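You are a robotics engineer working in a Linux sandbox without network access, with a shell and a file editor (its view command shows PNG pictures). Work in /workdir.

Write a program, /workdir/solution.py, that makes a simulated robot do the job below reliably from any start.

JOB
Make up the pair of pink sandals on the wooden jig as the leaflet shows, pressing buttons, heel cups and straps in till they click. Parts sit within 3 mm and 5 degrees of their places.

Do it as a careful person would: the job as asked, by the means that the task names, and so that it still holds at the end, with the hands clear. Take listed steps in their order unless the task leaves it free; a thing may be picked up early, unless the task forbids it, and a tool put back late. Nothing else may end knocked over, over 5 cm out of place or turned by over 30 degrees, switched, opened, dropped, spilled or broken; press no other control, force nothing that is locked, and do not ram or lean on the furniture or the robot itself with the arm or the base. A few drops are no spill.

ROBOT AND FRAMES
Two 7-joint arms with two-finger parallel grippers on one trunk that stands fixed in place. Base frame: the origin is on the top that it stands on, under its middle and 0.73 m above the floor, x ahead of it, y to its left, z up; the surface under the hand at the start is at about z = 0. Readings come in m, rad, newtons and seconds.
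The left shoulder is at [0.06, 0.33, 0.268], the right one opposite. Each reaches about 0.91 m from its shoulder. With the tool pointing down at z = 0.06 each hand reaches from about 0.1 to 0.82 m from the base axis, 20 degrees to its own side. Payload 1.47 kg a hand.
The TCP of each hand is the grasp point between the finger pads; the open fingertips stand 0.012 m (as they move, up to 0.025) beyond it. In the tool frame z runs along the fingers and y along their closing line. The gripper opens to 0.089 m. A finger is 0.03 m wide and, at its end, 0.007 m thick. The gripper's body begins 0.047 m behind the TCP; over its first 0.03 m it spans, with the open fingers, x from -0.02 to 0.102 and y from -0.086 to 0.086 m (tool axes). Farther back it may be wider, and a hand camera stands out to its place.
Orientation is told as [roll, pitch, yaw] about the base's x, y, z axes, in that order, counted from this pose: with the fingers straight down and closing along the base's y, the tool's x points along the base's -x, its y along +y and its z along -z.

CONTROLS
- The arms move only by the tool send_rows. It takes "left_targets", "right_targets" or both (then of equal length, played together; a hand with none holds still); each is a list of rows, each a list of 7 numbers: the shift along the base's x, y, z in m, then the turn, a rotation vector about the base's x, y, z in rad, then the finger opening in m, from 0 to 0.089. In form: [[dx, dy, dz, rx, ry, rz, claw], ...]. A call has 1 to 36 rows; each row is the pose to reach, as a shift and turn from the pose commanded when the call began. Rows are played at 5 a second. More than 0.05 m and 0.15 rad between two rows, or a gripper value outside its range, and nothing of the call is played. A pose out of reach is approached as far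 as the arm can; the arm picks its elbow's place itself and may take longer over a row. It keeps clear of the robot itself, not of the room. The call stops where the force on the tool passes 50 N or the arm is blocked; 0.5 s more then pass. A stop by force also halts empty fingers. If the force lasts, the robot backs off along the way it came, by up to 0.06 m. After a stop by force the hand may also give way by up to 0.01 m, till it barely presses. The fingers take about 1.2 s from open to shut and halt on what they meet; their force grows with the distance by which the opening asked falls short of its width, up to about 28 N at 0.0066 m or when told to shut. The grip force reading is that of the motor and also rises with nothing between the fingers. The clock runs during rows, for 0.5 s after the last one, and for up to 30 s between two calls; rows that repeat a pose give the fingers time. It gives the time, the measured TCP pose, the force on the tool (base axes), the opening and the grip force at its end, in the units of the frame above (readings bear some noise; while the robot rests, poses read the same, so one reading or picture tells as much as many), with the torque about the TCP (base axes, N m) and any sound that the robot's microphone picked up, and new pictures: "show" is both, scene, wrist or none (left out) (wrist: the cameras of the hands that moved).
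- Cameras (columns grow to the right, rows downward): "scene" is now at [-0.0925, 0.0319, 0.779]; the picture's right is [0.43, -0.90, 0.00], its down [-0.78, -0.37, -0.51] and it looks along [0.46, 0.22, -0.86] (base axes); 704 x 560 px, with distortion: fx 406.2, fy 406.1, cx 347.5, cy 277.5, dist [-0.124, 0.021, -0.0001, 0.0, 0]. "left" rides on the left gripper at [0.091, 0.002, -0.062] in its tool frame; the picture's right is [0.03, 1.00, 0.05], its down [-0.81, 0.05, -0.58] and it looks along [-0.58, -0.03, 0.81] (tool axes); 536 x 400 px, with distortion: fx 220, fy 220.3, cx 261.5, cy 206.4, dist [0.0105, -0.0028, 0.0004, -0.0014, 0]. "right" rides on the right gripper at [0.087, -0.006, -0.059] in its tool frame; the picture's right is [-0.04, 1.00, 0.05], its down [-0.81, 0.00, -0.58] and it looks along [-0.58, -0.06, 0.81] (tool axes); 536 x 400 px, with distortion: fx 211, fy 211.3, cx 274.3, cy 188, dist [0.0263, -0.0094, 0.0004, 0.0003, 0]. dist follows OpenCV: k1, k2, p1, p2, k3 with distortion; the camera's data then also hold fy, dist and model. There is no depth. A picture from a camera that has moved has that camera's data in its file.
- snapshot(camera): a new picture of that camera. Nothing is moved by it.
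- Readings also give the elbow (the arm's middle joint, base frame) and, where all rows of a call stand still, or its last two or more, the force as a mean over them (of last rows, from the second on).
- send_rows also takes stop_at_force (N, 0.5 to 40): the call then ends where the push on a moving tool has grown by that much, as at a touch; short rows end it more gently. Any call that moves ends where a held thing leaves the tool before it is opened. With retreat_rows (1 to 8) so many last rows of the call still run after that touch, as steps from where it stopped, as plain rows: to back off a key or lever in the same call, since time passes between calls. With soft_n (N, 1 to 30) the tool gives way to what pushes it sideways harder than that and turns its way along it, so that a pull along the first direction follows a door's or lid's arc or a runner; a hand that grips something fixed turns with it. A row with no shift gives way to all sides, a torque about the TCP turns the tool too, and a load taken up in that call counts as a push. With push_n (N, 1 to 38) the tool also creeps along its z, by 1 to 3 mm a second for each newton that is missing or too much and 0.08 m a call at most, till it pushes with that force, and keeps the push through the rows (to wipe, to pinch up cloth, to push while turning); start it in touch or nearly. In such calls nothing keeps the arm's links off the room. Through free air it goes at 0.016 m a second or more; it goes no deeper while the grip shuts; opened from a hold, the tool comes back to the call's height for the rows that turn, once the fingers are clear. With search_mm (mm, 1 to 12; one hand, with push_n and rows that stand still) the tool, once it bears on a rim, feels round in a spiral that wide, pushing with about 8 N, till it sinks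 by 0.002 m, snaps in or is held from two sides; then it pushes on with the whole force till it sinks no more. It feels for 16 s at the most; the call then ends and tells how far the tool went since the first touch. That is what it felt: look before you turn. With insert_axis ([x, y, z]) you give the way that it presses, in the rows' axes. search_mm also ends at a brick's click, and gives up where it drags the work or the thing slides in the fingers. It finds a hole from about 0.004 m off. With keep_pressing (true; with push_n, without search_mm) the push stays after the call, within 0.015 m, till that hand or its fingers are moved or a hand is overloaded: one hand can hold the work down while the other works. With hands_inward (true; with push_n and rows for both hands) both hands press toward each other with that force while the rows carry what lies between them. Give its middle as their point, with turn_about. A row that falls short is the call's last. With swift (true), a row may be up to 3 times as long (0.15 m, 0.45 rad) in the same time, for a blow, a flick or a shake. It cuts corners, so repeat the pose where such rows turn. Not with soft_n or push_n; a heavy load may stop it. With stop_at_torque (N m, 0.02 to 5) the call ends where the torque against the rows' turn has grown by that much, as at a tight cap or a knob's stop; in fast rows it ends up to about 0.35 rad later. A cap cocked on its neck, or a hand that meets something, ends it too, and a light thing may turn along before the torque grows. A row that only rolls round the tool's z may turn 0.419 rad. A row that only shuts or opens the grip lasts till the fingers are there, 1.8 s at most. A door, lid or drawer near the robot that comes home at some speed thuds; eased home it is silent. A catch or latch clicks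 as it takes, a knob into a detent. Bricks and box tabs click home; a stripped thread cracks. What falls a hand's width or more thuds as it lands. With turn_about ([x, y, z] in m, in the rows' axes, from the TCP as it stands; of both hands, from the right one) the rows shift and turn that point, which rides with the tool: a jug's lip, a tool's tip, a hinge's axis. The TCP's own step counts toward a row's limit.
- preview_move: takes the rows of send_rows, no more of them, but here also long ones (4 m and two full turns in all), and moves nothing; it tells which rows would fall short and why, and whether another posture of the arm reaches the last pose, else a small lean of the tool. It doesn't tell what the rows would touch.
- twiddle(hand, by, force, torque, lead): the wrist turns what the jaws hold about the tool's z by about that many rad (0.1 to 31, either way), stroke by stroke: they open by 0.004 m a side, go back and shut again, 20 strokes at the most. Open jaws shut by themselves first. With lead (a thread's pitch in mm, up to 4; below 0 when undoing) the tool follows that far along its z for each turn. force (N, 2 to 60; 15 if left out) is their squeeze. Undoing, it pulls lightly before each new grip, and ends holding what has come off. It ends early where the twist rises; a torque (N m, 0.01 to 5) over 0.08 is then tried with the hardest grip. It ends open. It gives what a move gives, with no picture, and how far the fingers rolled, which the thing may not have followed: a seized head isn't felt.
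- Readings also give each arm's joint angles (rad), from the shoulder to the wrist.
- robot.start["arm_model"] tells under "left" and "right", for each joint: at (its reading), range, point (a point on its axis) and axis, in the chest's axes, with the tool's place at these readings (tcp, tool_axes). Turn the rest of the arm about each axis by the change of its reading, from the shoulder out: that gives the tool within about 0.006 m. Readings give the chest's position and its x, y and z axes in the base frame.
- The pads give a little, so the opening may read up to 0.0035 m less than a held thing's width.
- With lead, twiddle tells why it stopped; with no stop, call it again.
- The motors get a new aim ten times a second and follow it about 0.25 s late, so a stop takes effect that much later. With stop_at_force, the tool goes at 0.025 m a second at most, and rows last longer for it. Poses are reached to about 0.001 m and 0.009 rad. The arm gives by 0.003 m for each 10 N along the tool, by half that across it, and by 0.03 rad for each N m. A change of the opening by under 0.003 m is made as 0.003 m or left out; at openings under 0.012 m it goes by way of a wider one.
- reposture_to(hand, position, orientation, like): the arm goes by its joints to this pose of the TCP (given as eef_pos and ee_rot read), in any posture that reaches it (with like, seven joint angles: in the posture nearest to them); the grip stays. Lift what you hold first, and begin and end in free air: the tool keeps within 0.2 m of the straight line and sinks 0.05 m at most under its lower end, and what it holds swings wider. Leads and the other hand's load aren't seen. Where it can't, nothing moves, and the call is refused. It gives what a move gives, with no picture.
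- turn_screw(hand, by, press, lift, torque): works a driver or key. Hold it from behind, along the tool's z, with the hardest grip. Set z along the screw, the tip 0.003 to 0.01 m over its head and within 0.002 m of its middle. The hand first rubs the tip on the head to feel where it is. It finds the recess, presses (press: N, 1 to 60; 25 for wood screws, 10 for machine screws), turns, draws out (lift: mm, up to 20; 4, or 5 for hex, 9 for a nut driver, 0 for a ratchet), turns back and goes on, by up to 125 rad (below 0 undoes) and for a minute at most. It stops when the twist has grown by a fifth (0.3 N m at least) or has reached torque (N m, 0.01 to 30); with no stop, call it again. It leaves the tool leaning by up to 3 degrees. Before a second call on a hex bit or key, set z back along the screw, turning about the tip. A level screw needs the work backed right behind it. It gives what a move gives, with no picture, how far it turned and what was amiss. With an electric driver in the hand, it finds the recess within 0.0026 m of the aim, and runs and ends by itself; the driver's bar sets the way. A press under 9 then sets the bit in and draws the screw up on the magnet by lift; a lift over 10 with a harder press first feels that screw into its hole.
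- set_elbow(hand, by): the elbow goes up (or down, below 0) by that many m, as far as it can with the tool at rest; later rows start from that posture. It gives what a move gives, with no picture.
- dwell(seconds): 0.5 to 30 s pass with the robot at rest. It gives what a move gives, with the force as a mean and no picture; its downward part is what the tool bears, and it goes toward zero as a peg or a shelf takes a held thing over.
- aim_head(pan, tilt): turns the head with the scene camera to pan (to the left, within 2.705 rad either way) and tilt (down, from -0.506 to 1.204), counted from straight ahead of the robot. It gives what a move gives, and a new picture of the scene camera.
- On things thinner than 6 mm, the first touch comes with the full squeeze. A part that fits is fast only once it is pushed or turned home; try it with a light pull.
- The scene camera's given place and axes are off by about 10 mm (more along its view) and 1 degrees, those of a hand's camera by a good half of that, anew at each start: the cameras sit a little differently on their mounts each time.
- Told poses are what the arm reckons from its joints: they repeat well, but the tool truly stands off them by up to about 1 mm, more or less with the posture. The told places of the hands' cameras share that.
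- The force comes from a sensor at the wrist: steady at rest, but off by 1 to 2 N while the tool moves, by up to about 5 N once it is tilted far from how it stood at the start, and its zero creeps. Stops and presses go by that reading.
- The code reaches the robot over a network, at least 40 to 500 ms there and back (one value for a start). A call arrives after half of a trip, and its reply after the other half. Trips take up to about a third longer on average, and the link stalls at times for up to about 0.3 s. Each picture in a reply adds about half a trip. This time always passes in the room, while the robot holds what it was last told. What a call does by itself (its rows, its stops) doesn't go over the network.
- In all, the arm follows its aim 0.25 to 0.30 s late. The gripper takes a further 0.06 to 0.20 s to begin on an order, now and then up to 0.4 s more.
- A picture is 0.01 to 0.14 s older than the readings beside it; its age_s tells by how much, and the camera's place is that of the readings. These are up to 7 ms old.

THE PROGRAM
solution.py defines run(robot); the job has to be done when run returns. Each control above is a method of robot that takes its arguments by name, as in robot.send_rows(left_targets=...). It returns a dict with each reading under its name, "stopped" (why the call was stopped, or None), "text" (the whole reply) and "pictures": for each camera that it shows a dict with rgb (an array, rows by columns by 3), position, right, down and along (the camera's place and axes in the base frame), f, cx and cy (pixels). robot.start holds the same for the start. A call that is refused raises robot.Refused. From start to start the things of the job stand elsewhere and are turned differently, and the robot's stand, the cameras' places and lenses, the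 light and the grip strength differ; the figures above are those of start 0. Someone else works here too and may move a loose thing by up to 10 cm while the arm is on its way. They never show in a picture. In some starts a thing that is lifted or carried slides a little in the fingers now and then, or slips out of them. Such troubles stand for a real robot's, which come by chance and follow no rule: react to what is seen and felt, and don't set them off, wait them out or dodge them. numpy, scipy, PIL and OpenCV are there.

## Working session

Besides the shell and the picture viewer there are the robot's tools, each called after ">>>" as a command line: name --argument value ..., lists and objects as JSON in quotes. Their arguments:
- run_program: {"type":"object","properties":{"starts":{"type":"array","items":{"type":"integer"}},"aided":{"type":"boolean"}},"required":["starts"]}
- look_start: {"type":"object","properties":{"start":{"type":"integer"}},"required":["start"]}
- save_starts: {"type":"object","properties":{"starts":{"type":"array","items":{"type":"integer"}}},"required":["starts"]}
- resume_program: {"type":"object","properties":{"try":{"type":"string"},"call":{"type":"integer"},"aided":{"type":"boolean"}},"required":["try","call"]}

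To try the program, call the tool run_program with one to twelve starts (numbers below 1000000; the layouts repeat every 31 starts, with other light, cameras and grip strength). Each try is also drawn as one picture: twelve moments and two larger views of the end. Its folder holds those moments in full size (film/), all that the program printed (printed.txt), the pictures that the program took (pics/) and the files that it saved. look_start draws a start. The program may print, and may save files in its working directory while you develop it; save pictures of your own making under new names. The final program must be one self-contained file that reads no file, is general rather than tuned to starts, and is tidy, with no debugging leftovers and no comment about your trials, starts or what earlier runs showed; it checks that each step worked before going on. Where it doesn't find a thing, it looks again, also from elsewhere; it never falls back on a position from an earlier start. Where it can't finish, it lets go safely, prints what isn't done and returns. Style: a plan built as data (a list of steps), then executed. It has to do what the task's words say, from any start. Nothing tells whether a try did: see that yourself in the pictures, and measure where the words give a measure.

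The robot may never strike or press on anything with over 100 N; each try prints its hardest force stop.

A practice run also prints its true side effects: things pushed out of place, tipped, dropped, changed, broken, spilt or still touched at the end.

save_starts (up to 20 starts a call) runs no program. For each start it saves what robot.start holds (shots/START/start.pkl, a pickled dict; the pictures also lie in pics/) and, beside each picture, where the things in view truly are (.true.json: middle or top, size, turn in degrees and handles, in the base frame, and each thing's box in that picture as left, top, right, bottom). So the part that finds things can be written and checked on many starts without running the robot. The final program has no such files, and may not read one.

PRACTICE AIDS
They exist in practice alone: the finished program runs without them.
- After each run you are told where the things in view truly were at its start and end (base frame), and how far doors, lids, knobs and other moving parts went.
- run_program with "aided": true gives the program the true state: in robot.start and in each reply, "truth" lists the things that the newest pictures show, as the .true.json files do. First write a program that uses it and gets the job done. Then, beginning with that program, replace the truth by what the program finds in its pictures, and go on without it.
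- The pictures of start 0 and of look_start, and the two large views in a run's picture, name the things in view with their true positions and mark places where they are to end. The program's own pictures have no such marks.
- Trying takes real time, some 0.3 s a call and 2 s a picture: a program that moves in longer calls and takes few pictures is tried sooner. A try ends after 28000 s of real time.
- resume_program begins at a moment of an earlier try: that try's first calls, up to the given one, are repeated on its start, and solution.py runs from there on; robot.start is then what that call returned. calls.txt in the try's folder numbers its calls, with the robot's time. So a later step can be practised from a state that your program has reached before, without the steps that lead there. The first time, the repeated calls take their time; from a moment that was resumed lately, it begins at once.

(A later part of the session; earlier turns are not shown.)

>>> run_program --starts '[93,94,95,97,98,99,100,120]' --aided true

```text
start 93: the program ran to its end; ended at 999 s after 799 calls; force stops 0; side effects: none; picture: runs/024_start93/film.png
truly, at the start (base frame, m): left black outsole middle [0.429, 0.542, 0.018], turned 6.0 degrees; left cork midsole middle [0.391, 0.685, 0.006], turned -22.0 degrees; left cream footbed middle [0.473, 0.764, 0.004], turned 152.0 degrees; right black outsole middle [0.363, 0.195, 0.018], turned -11.0 degrees; right cork midsole middle [0.33, 0.114, 0.006], turned -13.0 degrees; right cream footbed middle [0.244, 0.019, 0.004], turned 138.0 degrees; teal cushion button middle [0.253, 0.498, 0.005], turned -126.0 degrees; teal cushion button middle [0.271, 0.614, 0.005], turned 86.0 degrees; pink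 heel cup middle [0.565, 0.539, 0.026], turned -10.0 degrees; pink buckle strap middle [0.279, 0.418, 0.01], turned 22.0 degrees; pink flower strap middle [0.71, 0.637, 0.01], turned -37.0 degrees; teal cushion button middle [0.297, 0.351, 0.005], turned 119.0 degrees; teal cushion button middle [0.218, 0.448, 0.005], turned -137.0 degrees; pink heel cup middle [0.152, 0.277, 0.021], turned 123.0 degrees; pink buckle strap middle [0.574, 0.068, 0.01], turned 164.0 degrees; pink flower strap middle [0.583, -0.034, 0.01], turned 38.0 degrees
truly, at the end (base frame, m): left black outsole middle [0.463, 0.425, 0.033], turned -11.0 degrees; left cork midsole middle [0.463, 0.425, 0.03], turned -11.0 degrees; left cream footbed middle [0.463, 0.425, 0.041], turned -11.0 degrees; right black outsole middle [0.441, 0.305, 0.033], turned -10.0 degrees; right cork midsole middle [0.441, 0.306, 0.03], turned -10.0 degrees; right cream footbed middle [0.442, 0.305, 0.041], turned -10.0 degrees; teal cushion button middle [0.482, 0.422, 0.051], turned 38.0 degrees; teal cushion button middle [0.405, 0.437, 0.051], turned -176.0 degrees; pink heel cup middle [0.406, 0.436, 0.059], turned -11.0 degrees; pink buckle strap middle [0.457, 0.429, 0.065], turned -10.0 degrees; pink flower strap middle [0.505, 0.417, 0.059], turned -11.0 degrees; teal cushion button middle [0.383, 0.315, 0.051], turned 173.0 degrees; teal cushion button middle [0.459, 0.302, 0.051], turned 10.0 degrees; pink heel cup middle [0.384, 0.314, 0.059], turned -10.0 degrees; pink buckle strap middle [0.434, 0.303, 0.065], turned -10.0 degrees; pink flower strap middle [0.484, 0.298, 0.059], turned -10.0 degrees
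Both sandals are made up.

start 94: the program ran to its end; ended at 1409 s after 1075 calls; force stops 1, the hardest at 128 N; side effects: none; picture: runs/024_start94/film.png
truly, at the start (base frame, m): left black outsole middle [0.365, 0.506, 0.016], turned -3.0 degrees; left cork midsole middle [0.256, -0.053, 0.003], turned -176.0 degrees; left cream footbed middle [0.459, 0.723, 0.001], turned -17.0 degrees; right black outsole middle [0.291, 0.192, 0.016], turned -11.0 degrees; right cork midsole middle [0.346, 0.08, 0.003], turned -3.0 degrees; right cream footbed middle [0.433, 0.602, 0.001], turned 141.0 degrees; teal cushion button middle [0.27, 0.397, 0.001], turned 48.0 degrees; teal cushion button middle [0.19, 0.251, 0.001], turned 32.0 degrees; pink heel cup middle [0.564, 0.503, 0.023], turned -9.0 degrees; pink buckle strap middle [0.646, 0.606, 0.024], turned 14.0 degrees; pink flower strap middle [0.6, 0.681, 0.023], turned -9.0 degrees; teal cushion button middle [0.178, 0.131, 0.001], turned -163.0 degrees; teal cushion button middle [0.293, 0.44, 0.001], turned 129.0 degrees; pink heel cup middle [0.262, 0.287, 0.018], turned 168.0 degrees; pink buckle strap middle [0.641, 0.033, 0.006], turned 33.0 degrees; pink flower strap middle [0.622, -0.081, 0.007], turned 141.0 degrees
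truly, at the end (base frame, m): left black outsole middle [0.464, 0.393, 0.03], turned -9.0 degrees; left cork midsole middle [0.464, 0.393, 0.028], turned -8.0 degrees; left cream footbed middle [0.464, 0.393, 0.039], turned -8.0 degrees; right black outsole middle [0.444, 0.268, 0.03], turned -10.0 degrees; right cork midsole middle [0.445, 0.268, 0.028], turned -9.0 degrees; right cream footbed middle [0.444, 0.268, 0.039], turned -10.0 degrees; teal cushion button middle [0.483, 0.391, 0.049], turned 124.0 degrees; pink heel cup middle [0.405, 0.403, 0.058], turned -9.0 degrees; pink buckle strap middle [0.458, 0.397, 0.064], turned -8.0 degrees; pink flower strap middle [0.508, 0.386, 0.058], turned -8.0 degrees; teal cushion button middle [0.384, 0.277, 0.049], turned 68.0 degrees; teal cushion button middle [0.404, 0.402, 0.049], turned -148.0 degrees; pink heel cup middle [0.384, 0.278, 0.058], turned -9.0 degrees; pink buckle strap middle [0.437, 0.266, 0.064], turned -10.0 degrees; pink flower strap middle [0.488, 0.261, 0.058], turned 170.0 degrees; finisher leaflet middle [0.556, -0.482, 0.134], turned -99.0 degrees
Both sandals are made up.

start 95: the program ran to its end; ended at 1073 s after 803 calls; force stops 0; side effects: none; picture: runs/024_start95/film.png
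truly, at the start (base frame, m): left black outsole middle [0.327, 0.253, 0.008], turned -10.0 degrees; left cork midsole middle [0.299, -0.208, -0.003], turned -2.0 degrees; left cream footbed middle [0.397, 0.479, -0.005], turned -4.0 degrees; right black outsole middle [0.296, -0.108, 0.008], turned 10.0 degrees; right cork midsole middle [0.384, 0.376, -0.003], turned -34.0 degrees; right cream footbed middle [0.284, -0.313, -0.005], turned -8.0 degrees; teal cushion button middle [0.194, 0.08, -0.005], turned -41.0 degrees; teal cushion button middle [0.144, -0.129, -0.005], turned 73.0 degrees; pink heel cup middle [0.521, 0.266, 0.015], turned -9.0 degrees; pink buckle strap middle [0.627, 0.329, -0.001], turned -122.0 degrees; pink flower strap middle [0.552, 0.431, 0.015], turned -9.0 degrees; teal cushion button middle [0.24, 0.026, -0.005], turned -68.0 degrees; teal cushion button middle [0.133, -0.001, -0.005], turned -35.0 degrees; pink heel cup middle [0.461, -0.12, 0.015], turned -9.0 degrees; pink buckle strap middle [0.571, -0.288, -0.001], turned 104.0 degrees; pink flower strap middle [0.486, -0.319, 0.0], turned 163.0 degrees
truly, at the end (base frame, m): left black outsole middle [0.42, 0.142, 0.021], turned -9.0 degrees; left cork midsole middle [0.42, 0.142, 0.019], turned -9.0 degrees; left cream footbed middle [0.42, 0.142, 0.03], turned -8.0 degrees; right black outsole middle [0.404, 0.028, 0.021], turned -9.0 degrees; right cork midsole middle [0.403, 0.027, 0.019], turned -9.0 degrees; right cream footbed middle [0.403, 0.028, 0.03], turned -9.0 degrees; teal cushion button middle [0.348, 0.036, 0.039], turned -73.0 degrees; pink heel cup middle [0.365, 0.151, 0.047], turned -8.0 degrees; pink buckle strap middle [0.414, 0.146, 0.052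], turned -8.0 degrees; pink flower strap middle [0.461, 0.136, 0.047], turned -8.0 degrees; teal cushion button middle [0.421, 0.024, 0.039], turned 177.0 degrees; pink heel cup middle [0.348, 0.036, 0.047], turned -9.0 degrees; pink buckle strap middle [0.396, 0.026, 0.052], turned -9.0 degrees; pink flower strap middle [0.443, 0.022, 0.047], turned -10.0 degrees; wooden pressing block middle [0.326, 0.655, 0.024], turned -108.0 degrees; blue hand screw middle [0.44, 0.653, 0.028], turned -99.0 degrees
Both sandals are made up.

start 97: the program ran to its end; ended at 1210 s after 849 calls; force stops 0; side effects: none; picture: runs/024_start97/film.png
truly, at the start (base frame, m): left black outsole middle [0.347, -0.035, 0.012], turned 3.0 degrees; left cork midsole middle [0.207, 0.393, 0.0], turned 15.0 degrees; left cream footbed middle [0.246, 0.506, -0.002], turned 21.0 degrees; right black outsole middle [0.285, 0.295, 0.012], turned -170.0 degrees; right cork midsole middle [0.317, -0.169, 0.0], turned 9.0 degrees; right cream footbed middle [0.355, -0.26, -0.002], turned -8.0 degrees; teal cushion button middle [0.176, 0.152, -0.002], turned 59.0 degrees; teal cushion button middle [0.226, 0.163, -0.002], turned 55.0 degrees; pink heel cup middle [0.419, 0.344, 0.019], turned 9.0 degrees; pink buckle strap middle [0.468, 0.511, 0.003], turned -12.0 degrees; pink flower strap middle [0.396, 0.515, 0.019], turned 9.0 degrees; teal cushion button middle [0.166, 0.225, -0.002], turned -63.0 degrees; teal cushion button middle [0.071, 0.215, -0.002], turned 110.0 degrees; pink heel cup middle [0.596, -0.092, 0.014], turned 117.0 degrees; pink buckle strap middle [0.183, -0.05, 0.003], turned -151.0 degrees; pink flower strap middle [0.61, -0.217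, 0.004], turned 171.0 degrees
truly, at the end (base frame, m): left black outsole middle [0.361, 0.198, 0.026], turned 9.0 degrees; left cork midsole middle [0.361, 0.198, 0.023], turned 9.0 degrees; left cream footbed middle [0.361, 0.198, 0.034], turned 9.0 degrees; right black outsole middle [0.381, 0.083, 0.026], turned 9.0 degrees; right cork midsole middle [0.381, 0.083, 0.023], turned 9.0 degrees; right cream footbed middle [0.381, 0.083, 0.034], turned 9.0 degrees; teal cushion button middle [0.324, 0.073, 0.044], turned -169.0 degrees; teal cushion button middle [0.399, 0.085, 0.044], turned -86.0 degrees; pink heel cup middle [0.304, 0.19, 0.052], turned 9.0 degrees; pink buckle strap middle [0.353, 0.2, 0.057], turned 9.0 degrees; pink flower strap middle [0.402, 0.205, 0.052], turned 9.0 degrees; teal cushion button middle [0.304, 0.189, 0.044], turned -59.0 degrees; pink heel cup middle [0.324, 0.073, 0.052], turned 9.0 degrees; pink buckle strap middle [0.374, 0.079, 0.057], turned 10.0 degrees; pink flower strap middle [0.422, 0.09, 0.052], turned 9.0 degrees; red sanding drum middle [0.29, -0.498, 0.01], turned -33.0 degrees
Both sandals are made up.

start 98: the program ran to its end; ended at 1297 s after 1027 calls; force stops 0; side effects: none; picture: runs/024_start98/film.png
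truly, at the start (base frame, m): left black outsole middle [0.334, 0.156, 0.011], turned -13.0 degrees; left cork midsole middle [0.338, 0.272, 0.0], turned 11.0 degrees; left cream footbed middle [0.35, 0.379, -0.002], turned -18.0 degrees; right black outsole middle [0.244, -0.197, 0.011], turned -18.0 degrees; right cork midsole middle [0.137, -0.019, 0.0], turned -111.0 degrees; right cream footbed middle [0.234, -0.369, -0.002], turned -20.0 degrees; teal cushion button middle [0.147, 0.116, -0.002], turned 88.0 degrees; teal cushion button middle [0.164, 0.283, -0.002], turned -115.0 degrees; pink heel cup middle [0.722, 0.269, 0.013], turned 72.0 degrees; pink buckle strap middle [0.624, 0.207, 0.003], turned -174.0 degrees; pink flower strap middle [0.547, 0.313, 0.018], turned -13.0 degrees; teal cushion button middle [0.185, -0.261, -0.002], turned -156.0 degrees; teal cushion button middle [0.256, -0.046, -0.002], turned 108.0 degrees; pink heel cup middle [0.457, -0.366, 0.013], turned -49.0 degrees; pink buckle strap middle [0.534, -0.444, 0.003], turned -174.0 degrees; pink flower strap middle [0.292, -0.29, 0.003], turned -161.0 degrees
truly, at the end (base frame, m): left black outsole middle [0.399, 0.034, 0.024], turned -12.0 degrees; left cork midsole middle [0.399, 0.034, 0.022], turned -12.0 degrees; left cream footbed middle [0.399, 0.034, 0.033], turned -12.0 degrees; right black outsole middle [0.373, -0.079, 0.024], turned -12.0 degrees; right cork midsole middle [0.374, -0.079, 0.022], turned -12.0 degrees; right cream footbed middle [0.373, -0.079, 0.033], turned -13.0 degrees; teal cushion button middle [0.416, 0.031, 0.042], turned -171.0 degrees; teal cushion button middle [0.344, 0.046, 0.042], turned -170.0 degrees; pink heel cup middle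 [0.345, 0.046, 0.05], turned -12.0 degrees; pink buckle strap middle [0.393, 0.038, 0.055], turned -12.0 degrees; pink flower strap middle [0.438, 0.025, 0.05], turned -12.0 degrees; teal cushion button middle [0.39, -0.083, 0.042], turned -165.0 degrees; teal cushion button middle [0.319, -0.067, 0.042], turned -156.0 degrees; pink heel cup middle [0.319, -0.067, 0.05], turned -13.0 degrees; pink buckle strap middle [0.366, -0.08, 0.055], turned -13.0 degrees; pink flower strap middle [0.412, -0.088, 0.05], turned -13.0 degrees
Both sandals are made up.

start 99: the program ran to its end; ended at 1303 s after 1019 calls; force stops 0; side effects: none; picture: runs/024_start99/film.png
truly, at the start (base frame, m): left black outsole middle [0.363, 0.556, 0.016], turned 14.0 degrees; left cork midsole middle [0.337, 0.671, 0.004], turned 3.0 degrees; left cream footbed middle [0.4, 0.761, 0.002], turned -11.0 degrees; right black outsole middle [0.323, 0.217, 0.016], turned 3.0 degrees; right cork midsole middle [0.303, 0.074, 0.004], turned -15.0 degrees; right cream footbed middle [0.232, -0.038, 0.002], turned 12.0 degrees; teal cushion button middle [0.203, 0.429, 0.003], turned -137.0 degrees; teal cushion button middle [0.161, 0.365, 0.003], turned 85.0 degrees; pink heel cup middle [0.506, 0.565, 0.023], turned -6.0 degrees; pink buckle strap middle [0.197, 0.571, 0.007], turned 74.0 degrees; pink flower strap middle [0.601, 0.655, 0.008], turned -111.0 degrees; teal cushion button middle [0.182, 0.233, 0.003], turned 69.0 degrees; teal cushion button middle [0.254, 0.469, 0.003], turned 56.0 degrees; pink heel cup middle [0.539, -0.025, 0.019], turned 147.0 degrees; pink buckle strap middle [0.434, -0.068, 0.007], turned -2.0 degrees; pink flower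 strap middle [0.532, 0.091, 0.008], turned -97.0 degrees
truly, at the end (base frame, m): left black outsole middle [0.413, 0.441, 0.03], turned -5.0 degrees; left cork midsole middle [0.413, 0.441, 0.027], turned -4.0 degrees; left cream footbed middle [0.413, 0.441, 0.038], turned -4.0 degrees; right black outsole middle [0.403, 0.322, 0.03], turned -5.0 degrees; right cork midsole middle [0.403, 0.322, 0.027], turned -5.0 degrees; right cream footbed middle [0.403, 0.322, 0.038], turned -5.0 degrees; teal cushion button middle [0.431, 0.44, 0.048], turned -50.0 degrees; pink heel cup middle [0.355, 0.446, 0.056], turned -4.0 degrees; pink buckle strap middle [0.406, 0.445, 0.062], turned -4.0 degrees; pink flower strap middle [0.455, 0.438, 0.056], turned -4.0 degrees; teal cushion button middle [0.355, 0.446, 0.048], turned -42.0 degrees; pink heel cup middle [0.345, 0.327, 0.056], turned -5.0 degrees; pink buckle strap middle [0.395, 0.32, 0.062], turned -5.0 degrees; pink flower strap middle [0.445, 0.319, 0.056], turned -5.0 degrees; finisher leaflet middle [0.562, -0.423, 0.133], turned -96.0 degrees; yellow sanding drum middle [0.325, -0.236, 0.012], turned -104.0 degrees
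Both sandals are made up.

start 100: the program ran to its end; ended at 1039 s after 856 calls; force stops 0; side effects: none; picture: runs/024_start100/film.png
truly, at the start (base frame, m): left black outsole middle [0.347, 0.242, 0.014], turned 33.0 degrees; left cork midsole middle [0.254, 0.14, 0.003], turned 179.0 degrees; left cream footbed middle [0.339, 0.808, 0.001], turned -11.0 degrees; right black outsole middle [0.338, 0.581, 0.014], turned -14.0 degrees; right cork midsole middle [0.304, 0.023, 0.003], turned -1.0 degrees; right cream footbed middle [0.328, 0.677, 0.001], turned 168.0 degrees; teal cushion button middle [0.185, 0.552, 0.001], turned 5.0 degrees; teal cushion button middle [0.269, 0.425, 0.001], turned -91.0 degrees; pink heel cup middle [0.501, 0.612, 0.021], turned -4.0 degrees; pink buckle strap middle [0.511, 0.689, 0.026], turned -4.0 degrees; pink flower strap middle [0.569, 0.717, 0.009], turned 22.0 degrees; teal cushion button middle [0.192, 0.409, 0.001], turned -139.0 degrees; teal cushion button middle [0.196, 0.361, 0.001], turned 75.0 degrees; pink heel cup middle [0.562, 0.088, 0.016], turned 63.0 degrees; pink buckle strap middle [0.475, 0.14, 0.026], turned -4.0 degrees; pink flower strap middle [0.562, 0.004, 0.006], turned -136.0 degrees
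truly, at the end (base frame, m): left black outsole middle [0.411, 0.476, 0.027], turned -4.0 degrees; left cork midsole middle [0.41, 0.476, 0.025], turned -3.0 degrees; left cream footbed middle [0.41, 0.476, 0.035], turned -4.0 degrees; right black outsole middle [0.404, 0.365, 0.027], turned -3.0 degrees; right cork midsole middle [0.404, 0.365, 0.025], turned -3.0 degrees; right cream footbed middle [0.404, 0.365, 0.035], turned -3.0 degrees; teal cushion button middle [0.356, 0.48, 0.044], turned 114.0 degrees; teal cushion button middle [0.428, 0.476, 0.044], turned 53.0 degrees; pink heel cup middle [0.356, 0.48, 0.052], turned -4.0 degrees; pink buckle strap middle [0.404, 0.479, 0.057], turned 176.0 degrees; pink flower strap middle [0.45, 0.473, 0.052], turned 176.0 degrees; teal cushion button middle [0.421, 0.363, 0.044], turned -154.0 degrees; teal cushion button middle [0.349, 0.367, 0.044], turned -105.0 degrees; pink heel cup middle [0.35, 0.367, 0.052], turned -3.0 degrees; pink buckle strap middle [0.397, 0.362, 0.057], turned -3.0 degrees; pink flower strap middle [0.444, 0.363, 0.052], turned 177.0 degrees
Both sandals are made up.

start 120: the program ran to its end; ended at 2222 s after 1525 calls; force stops 1, the hardest at 50 N; side effects: none; picture: runs/024_start120/film.png
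truly, at the start (base frame, m): left black outsole middle [0.433, 0.44, 0.013], turned -23.0 degrees; left cork midsole middle [0.298, 0.004, 0.001], turned 167.0 degrees; left cream footbed middle [0.48, 0.616, -0.001], turned -26.0 degrees; right black outsole middle [0.291, 0.101, 0.013], turned -23.0 degrees; right cork midsole middle [0.458, 0.529, 0.001], turned 163.0 degrees; right cream footbed middle [0.278, -0.098, -0.001], turned 10.0 degrees; teal cushion button middle [0.3, 0.461, -0.001], turned -19.0 degrees; teal cushion button middle [0.182, 0.265, -0.001], turned 148.0 degrees; pink heel cup middle [0.583, 0.416, 0.02], turned -13.0 degrees; pink buckle strap middle [0.607, 0.497, 0.026], turned -13.0 degrees; pink flower strap middle [0.741, 0.479, 0.005], turned 164.0 degrees; teal cushion button middle [0.314, 0.189, -0.001], turned 161.0 degrees; teal cushion button middle [0.261, 0.294, -0.001], turned 139.0 degrees; pink heel cup middle [0.54, -0.114, 0.016], turned 164.0 degrees; pink buckle strap middle [0.484, -0.039, 0.026], turned -13.0 degrees; pink flower strap middle [0.463, -0.129, 0.02], turned -13.0 degrees
truly, at the end (base frame, m): left black outsole middle [0.476, 0.308, 0.027], turned -12.0 degrees; left cork midsole middle [0.475, 0.309, 0.025], turned -12.0 degrees; left cream footbed middle [0.476, 0.308, 0.036], turned -12.0 degrees; right black outsole middle [0.448, 0.189, 0.027], turned -13.0 degrees; right cork midsole middle [0.448, 0.189, 0.025], turned -13.0 degrees; right cream footbed middle [0.448, 0.189, 0.036], turned -13.0 degrees; teal cushion button middle [0.418, 0.321, 0.046], turned -81.0 degrees; teal cushion button middle [0.466, 0.184, 0.046], turned 44.0 degrees; pink heel cup middle [0.418, 0.321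, 0.054], turned -12.0 degrees; pink buckle strap middle [0.47, 0.313, 0.06], turned -12.0 degrees; pink flower strap middle [0.518, 0.299, 0.054], turned 167.0 degrees; teal cushion button middle [0.39, 0.202, 0.046], turned 28.0 degrees; teal cushion button middle [0.494, 0.305, 0.046], turned -100.0 degrees; pink heel cup middle [0.391, 0.201, 0.054], turned -12.0 degrees; pink buckle strap middle [0.441, 0.187, 0.06], turned -13.0 degrees; pink flower strap middle [0.579, 0.03, 0.007], turned 144.0 degrees
Not done: place the flower strap of the right sandal; press the flower strap of the right sandal
```

```bash
cd /workdir && ls && wc -l src/* && ls -d */024* 2>/dev/null; ls tries 2>/dev/null | tail -20
```

```text
ba.py
build.py
dev
ed.py
lg.py
log.txt
lst.py
mfit.py
mos.py
pics
rect.py
rp.py
rps.py
runs
shots
solution.py
src
start0
t1.py
t10.py
t11.py
t12.py
t13.py
t14.py
t15.py
t16.py
t2.py
t3.py
t4.py
t5.py
t6.py
t7.py
t8.py
t9.py
v
xlib.py
   82 src/00_head.py
   69 src/10_mesh.py
  132 src/11_shapes.py
  191 src/20_arm.py
  175 src/25_view.py
  127 src/30_fit.py
  234 src/40_find.py
  139 src/50_bench.py
  182 src/60_plan.py
  432 src/70_work.py
   49 src/90_run.py
 1812 total
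runs/024_start100
runs/024_start120
runs/024_start93
runs/024_start94
runs/024_start95
runs/024_start97
runs/024_start98
runs/024_start99
```

```bash
cd /workdir && cat lg.py rps.py rp.py ed.py build.py dev/rec.py dev/full.py dev/again.py
```

```text
import sys,re
# lg.py run [from to] [-a]: compact log; default only problems
a=[x for x in sys.argv[1:] if x!='-a'];full='-a' in sys.argv or len(a)>1;lo,hi=(int(a[1]),int(a[2])) if len(a)>2 else (0,1e9)
seen={};step='';n=0
for l in open(f'runs/{a[0]}/log.txt'):
    m=re.match(r'\[(\d+) t\d+\] (.*)',l)
    if not m: print(l.rstrip()[:160]);continue
    k,s=int(m[1]),re.sub(' +',' ',m[2]).replace('[ ','[').replace(' ]',']').replace('np.float64','')
    s=re.sub(r'stopped in row \d+ \(\w+ hand\): ','',s);s=re.sub(r'; the commanded pose.*','',s);s=re.sub(r'row (\d+)(, \d+)*, (\d+) \(row \d+:',r'\1-\3 (',s)
    if not lo<=k<=hi or 'as much as was asked' in s: continue
    if not full:
        if s.startswith('====='): step=s[6:].replace('the ','').replace(' sandal','');continue
        if not s.startswith(('PRINT','real','stock','!','REF')): continue
        s=s.replace('PRINT ','').replace('Setback: ','')+(' <'+step+'>' if step else '');step=''
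    key=re.sub(r'[-\d. ]+','',s)
    if s.startswith('>') or not full:
        seen[key]=seen.get(key,0)+1
        if seen[key]>3: continue
    print(k,s[:170]);n+=1
    if n>70: print('...');break
import sys,cv2,numpy as np
from rp import load
# rps.py cols scale run:n,n,n run:n ...
cols,sc=int(sys.argv[1]),float(sys.argv[2]);ims=[]
for a in sys.argv[3:]:
    run,ns=a.split(':');R=[x for x in load(run) if not isinstance(x[2],str)]
    for n in map(int,ns.split(',')):
        while R[n][0]!='snapshot': n+=1
        im=cv2.resize(R[n][2]['pictures'][R[n][1]['camera']]['rgb'][...,::-1],(int(536*sc),int(400*sc)),interpolation=cv2.INTER_AREA);cv2.putText(im,f'{run[9:]}:{n}',(2,14),0,.5,(0,255,255),2);ims.append(im)
ims+=[ims[0]*0]*(-len(ims)%cols);cv2.imwrite('v/a.png',np.vstack([np.hstack(ims[i:i+cols]) for i in range(0,len(ims),cols)]))
import pickle,sys,cv2,numpy as np
def load(run):
    out=[];f=open(f'runs/{run}/rec.pkl','rb')
    while True:
        try: r=pickle.load(f)
        except Exception: break
        if not isinstance(r[2],str): out.append(r)
    return out
if __name__=='__main__':
    # rp.py run cols scale calls...
    R=load(sys.argv[1]);cols=int(sys.argv[2]);sc=float(sys.argv[3]);ims=[]
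    for n in map(int,sys.argv[4:]):
        while not R[n][2].get('pictures'): n-=1
        im=list(R[n][2]['pictures'].values())[0]['rgb'][...,::-1].copy();im=cv2.resize(im,(int(536*sc),int(400*sc)),interpolation=cv2.INTER_CUBIC if sc>1 else cv2.INTER_AREA)
        cv2.putText(im,str(n),(4,16),0,.55,(0,255,255),2);ims.append(im)
    ims+=[ims[0]*0]*(-len(ims)%cols);cv2.imwrite('v/a.png',np.vstack([np.hstack(ims[i:i+cols]) for i in range(0,len(ims),cols)]))
def sub(f,*pairs):
    s=open(f).read()
    for a,b in zip(pairs[::2],pairs[1::2]):
        assert s.count(a)==1,(f,s.count(a),a[:70])
        s=s.replace(a,b)
    open(f,'w').write(s)
import glob,sys
# build.py [-n MAXPREFIX] [dev files...]
a=sys.argv[1:]; top='99'
if a[:1]==['-n']: top=a[1]; a=a[2:]
s=''.join(open(f).read() for f in sorted(glob.glob('src/*.py')) if f[4:6]<=top).rstrip('\n')+'\n'
for f in a: s+='\n\n'+open(f).read()
open('solution.py','w').write(s); compile(s,'solution.py','exec'); print(s.count('\n'),'lines')
import dis,builtins,types
def walk(c):
    yield c
    for k in c.co_consts:
        if isinstance(k,types.CodeType): yield from walk(k)
code=compile(s,'solution.py','exec'); g={'__name__':'x'}; exec(code,g)
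miss={i.argval for c in walk(code) for i in dis.get_instructions(c) if i.opname=='LOAD_GLOBAL' and i.argval not in g and not hasattr(builtins,i.argval)}
print('UNDEFINED',miss) if miss else print('names ok', 'run' in g)
import pickle, time, traceback
np.set_printoptions(suppress=True, precision=2, linewidth=200)
LOG = open('log.txt', 'w')
def log(*a):
    print(f'[{Rec.n} t{Rec.t:.0f}]', *a, file=LOG, flush=True)
class Rec:
    n = 0; t = 0
    def __init__(s, r):
        s.r = r; s.start = r.start; s.Refused = r.Refused; s.f = open('rec.pkl', 'wb'); pickle.dump(('start', {}, dict(r.start)), s.f); Rec.truth = r.start.get('truth'); Rec.last = r.start
    def __getattr__(s, name):
        def call(**kw):
            try: r = getattr(s.r, name)(**kw)
            except s.r.Refused as e:
                pickle.dump((name, kw, str(e)), s.f); log('REFUSED', name, str(e)); raise
            Rec.n += 1; Rec.t = r.get('t', Rec.t); pickle.dump((name, kw, dict(r)), s.f); s.f.flush()
            if r.get('pictures'): Rec.truth = r.get('truth')
            if 't' in r:
                Rec.last = r
                extra = [l for l in r['text'].split('\n') if not l.startswith(('t:', 'left_', 'right_', 'chest', 'head', 'stops so', 'left joints', 'right joints'))]
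                if extra: log('  >', ' | '.join(extra)[:260])
            elif name == 'preview_move' and 'short' in r['text']: log('  >', r['text'][:200])
            return r
        return call
def note(*a, part=None, pose=None):
    a = [round(float(x), 3) if isinstance(x, (float, np.floating)) else x for x in a]
    if part is not None and Rec.truth:
        m = apply(pose, part.shape.middle * part.scale); K = [k for k in Rec.truth if part.kind in k['name']]
        if K: k = min(K, key=lambda k: norm(k['centre'] - m)); a += ['vs truth', (m - k['centre']) * 1000, k['tilt']]
    log(*a)
_print, _run = print, run
def print(*a, **k):
    if k: return _print(*a, **k)
    log('PRINT', *a)
    if not str(a[0]).startswith(('Setback', '  ')): _print(str(a[0])[:100])
def run(robot):
    t = time.time()
    try: _run(Rec(robot))
    except Exception: log(traceback.format_exc()); raise
    finally: log('real', time.time() - t, 'cpu', time.process_time())
import pickle,os,sys,time,numpy as np
from rp import load
np.set_printoptions(suppress=True,precision=2,linewidth=200)
class Done(BaseException): pass
class Fake:
    class Refused(Exception): pass
    def __init__(s,run,upto=1e9): s.R=load(run);s.start=s.R[0][2];s.i=0;s.n=0;s.upto=upto;s.truth=None
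    def __getattr__(s,name):
        def call(**kw):
            s.i+=1
            if s.i>=len(s.R) or s.n>=s.upto: raise Done
            nm,_,r=s.R[s.i]
            if nm!=name: print('DIVERGED at',s.n,nm,name);raise Done
            if isinstance(r,str): raise s.Refused(r)
            s.n+=1
            if r.get('pictures'): s.truth=r.get('truth')
            return r
        return call
def again(run,hook=None,upto=1e9,src=None):
    """replays; returns (globals, maker, fake)"""
    s=open(src or f'runs/{run}/solution.py').read().split('\n\nimport pickle, time, traceback')[0]
    g=sys.modules['__main__'].__dict__;keep=g.get('note');exec(s,g);g['note']=keep or (lambda *a,**k:None);F=Fake(run,upto);M=[]
    init=g['Maker'].__init__
    def i2(self,r): init(self,r);M.append(self)
    g['Maker'].__init__=i2
    if hook: hook(F)
    try: g['run'](F)
    except Done: pass
    return M[0],F
```

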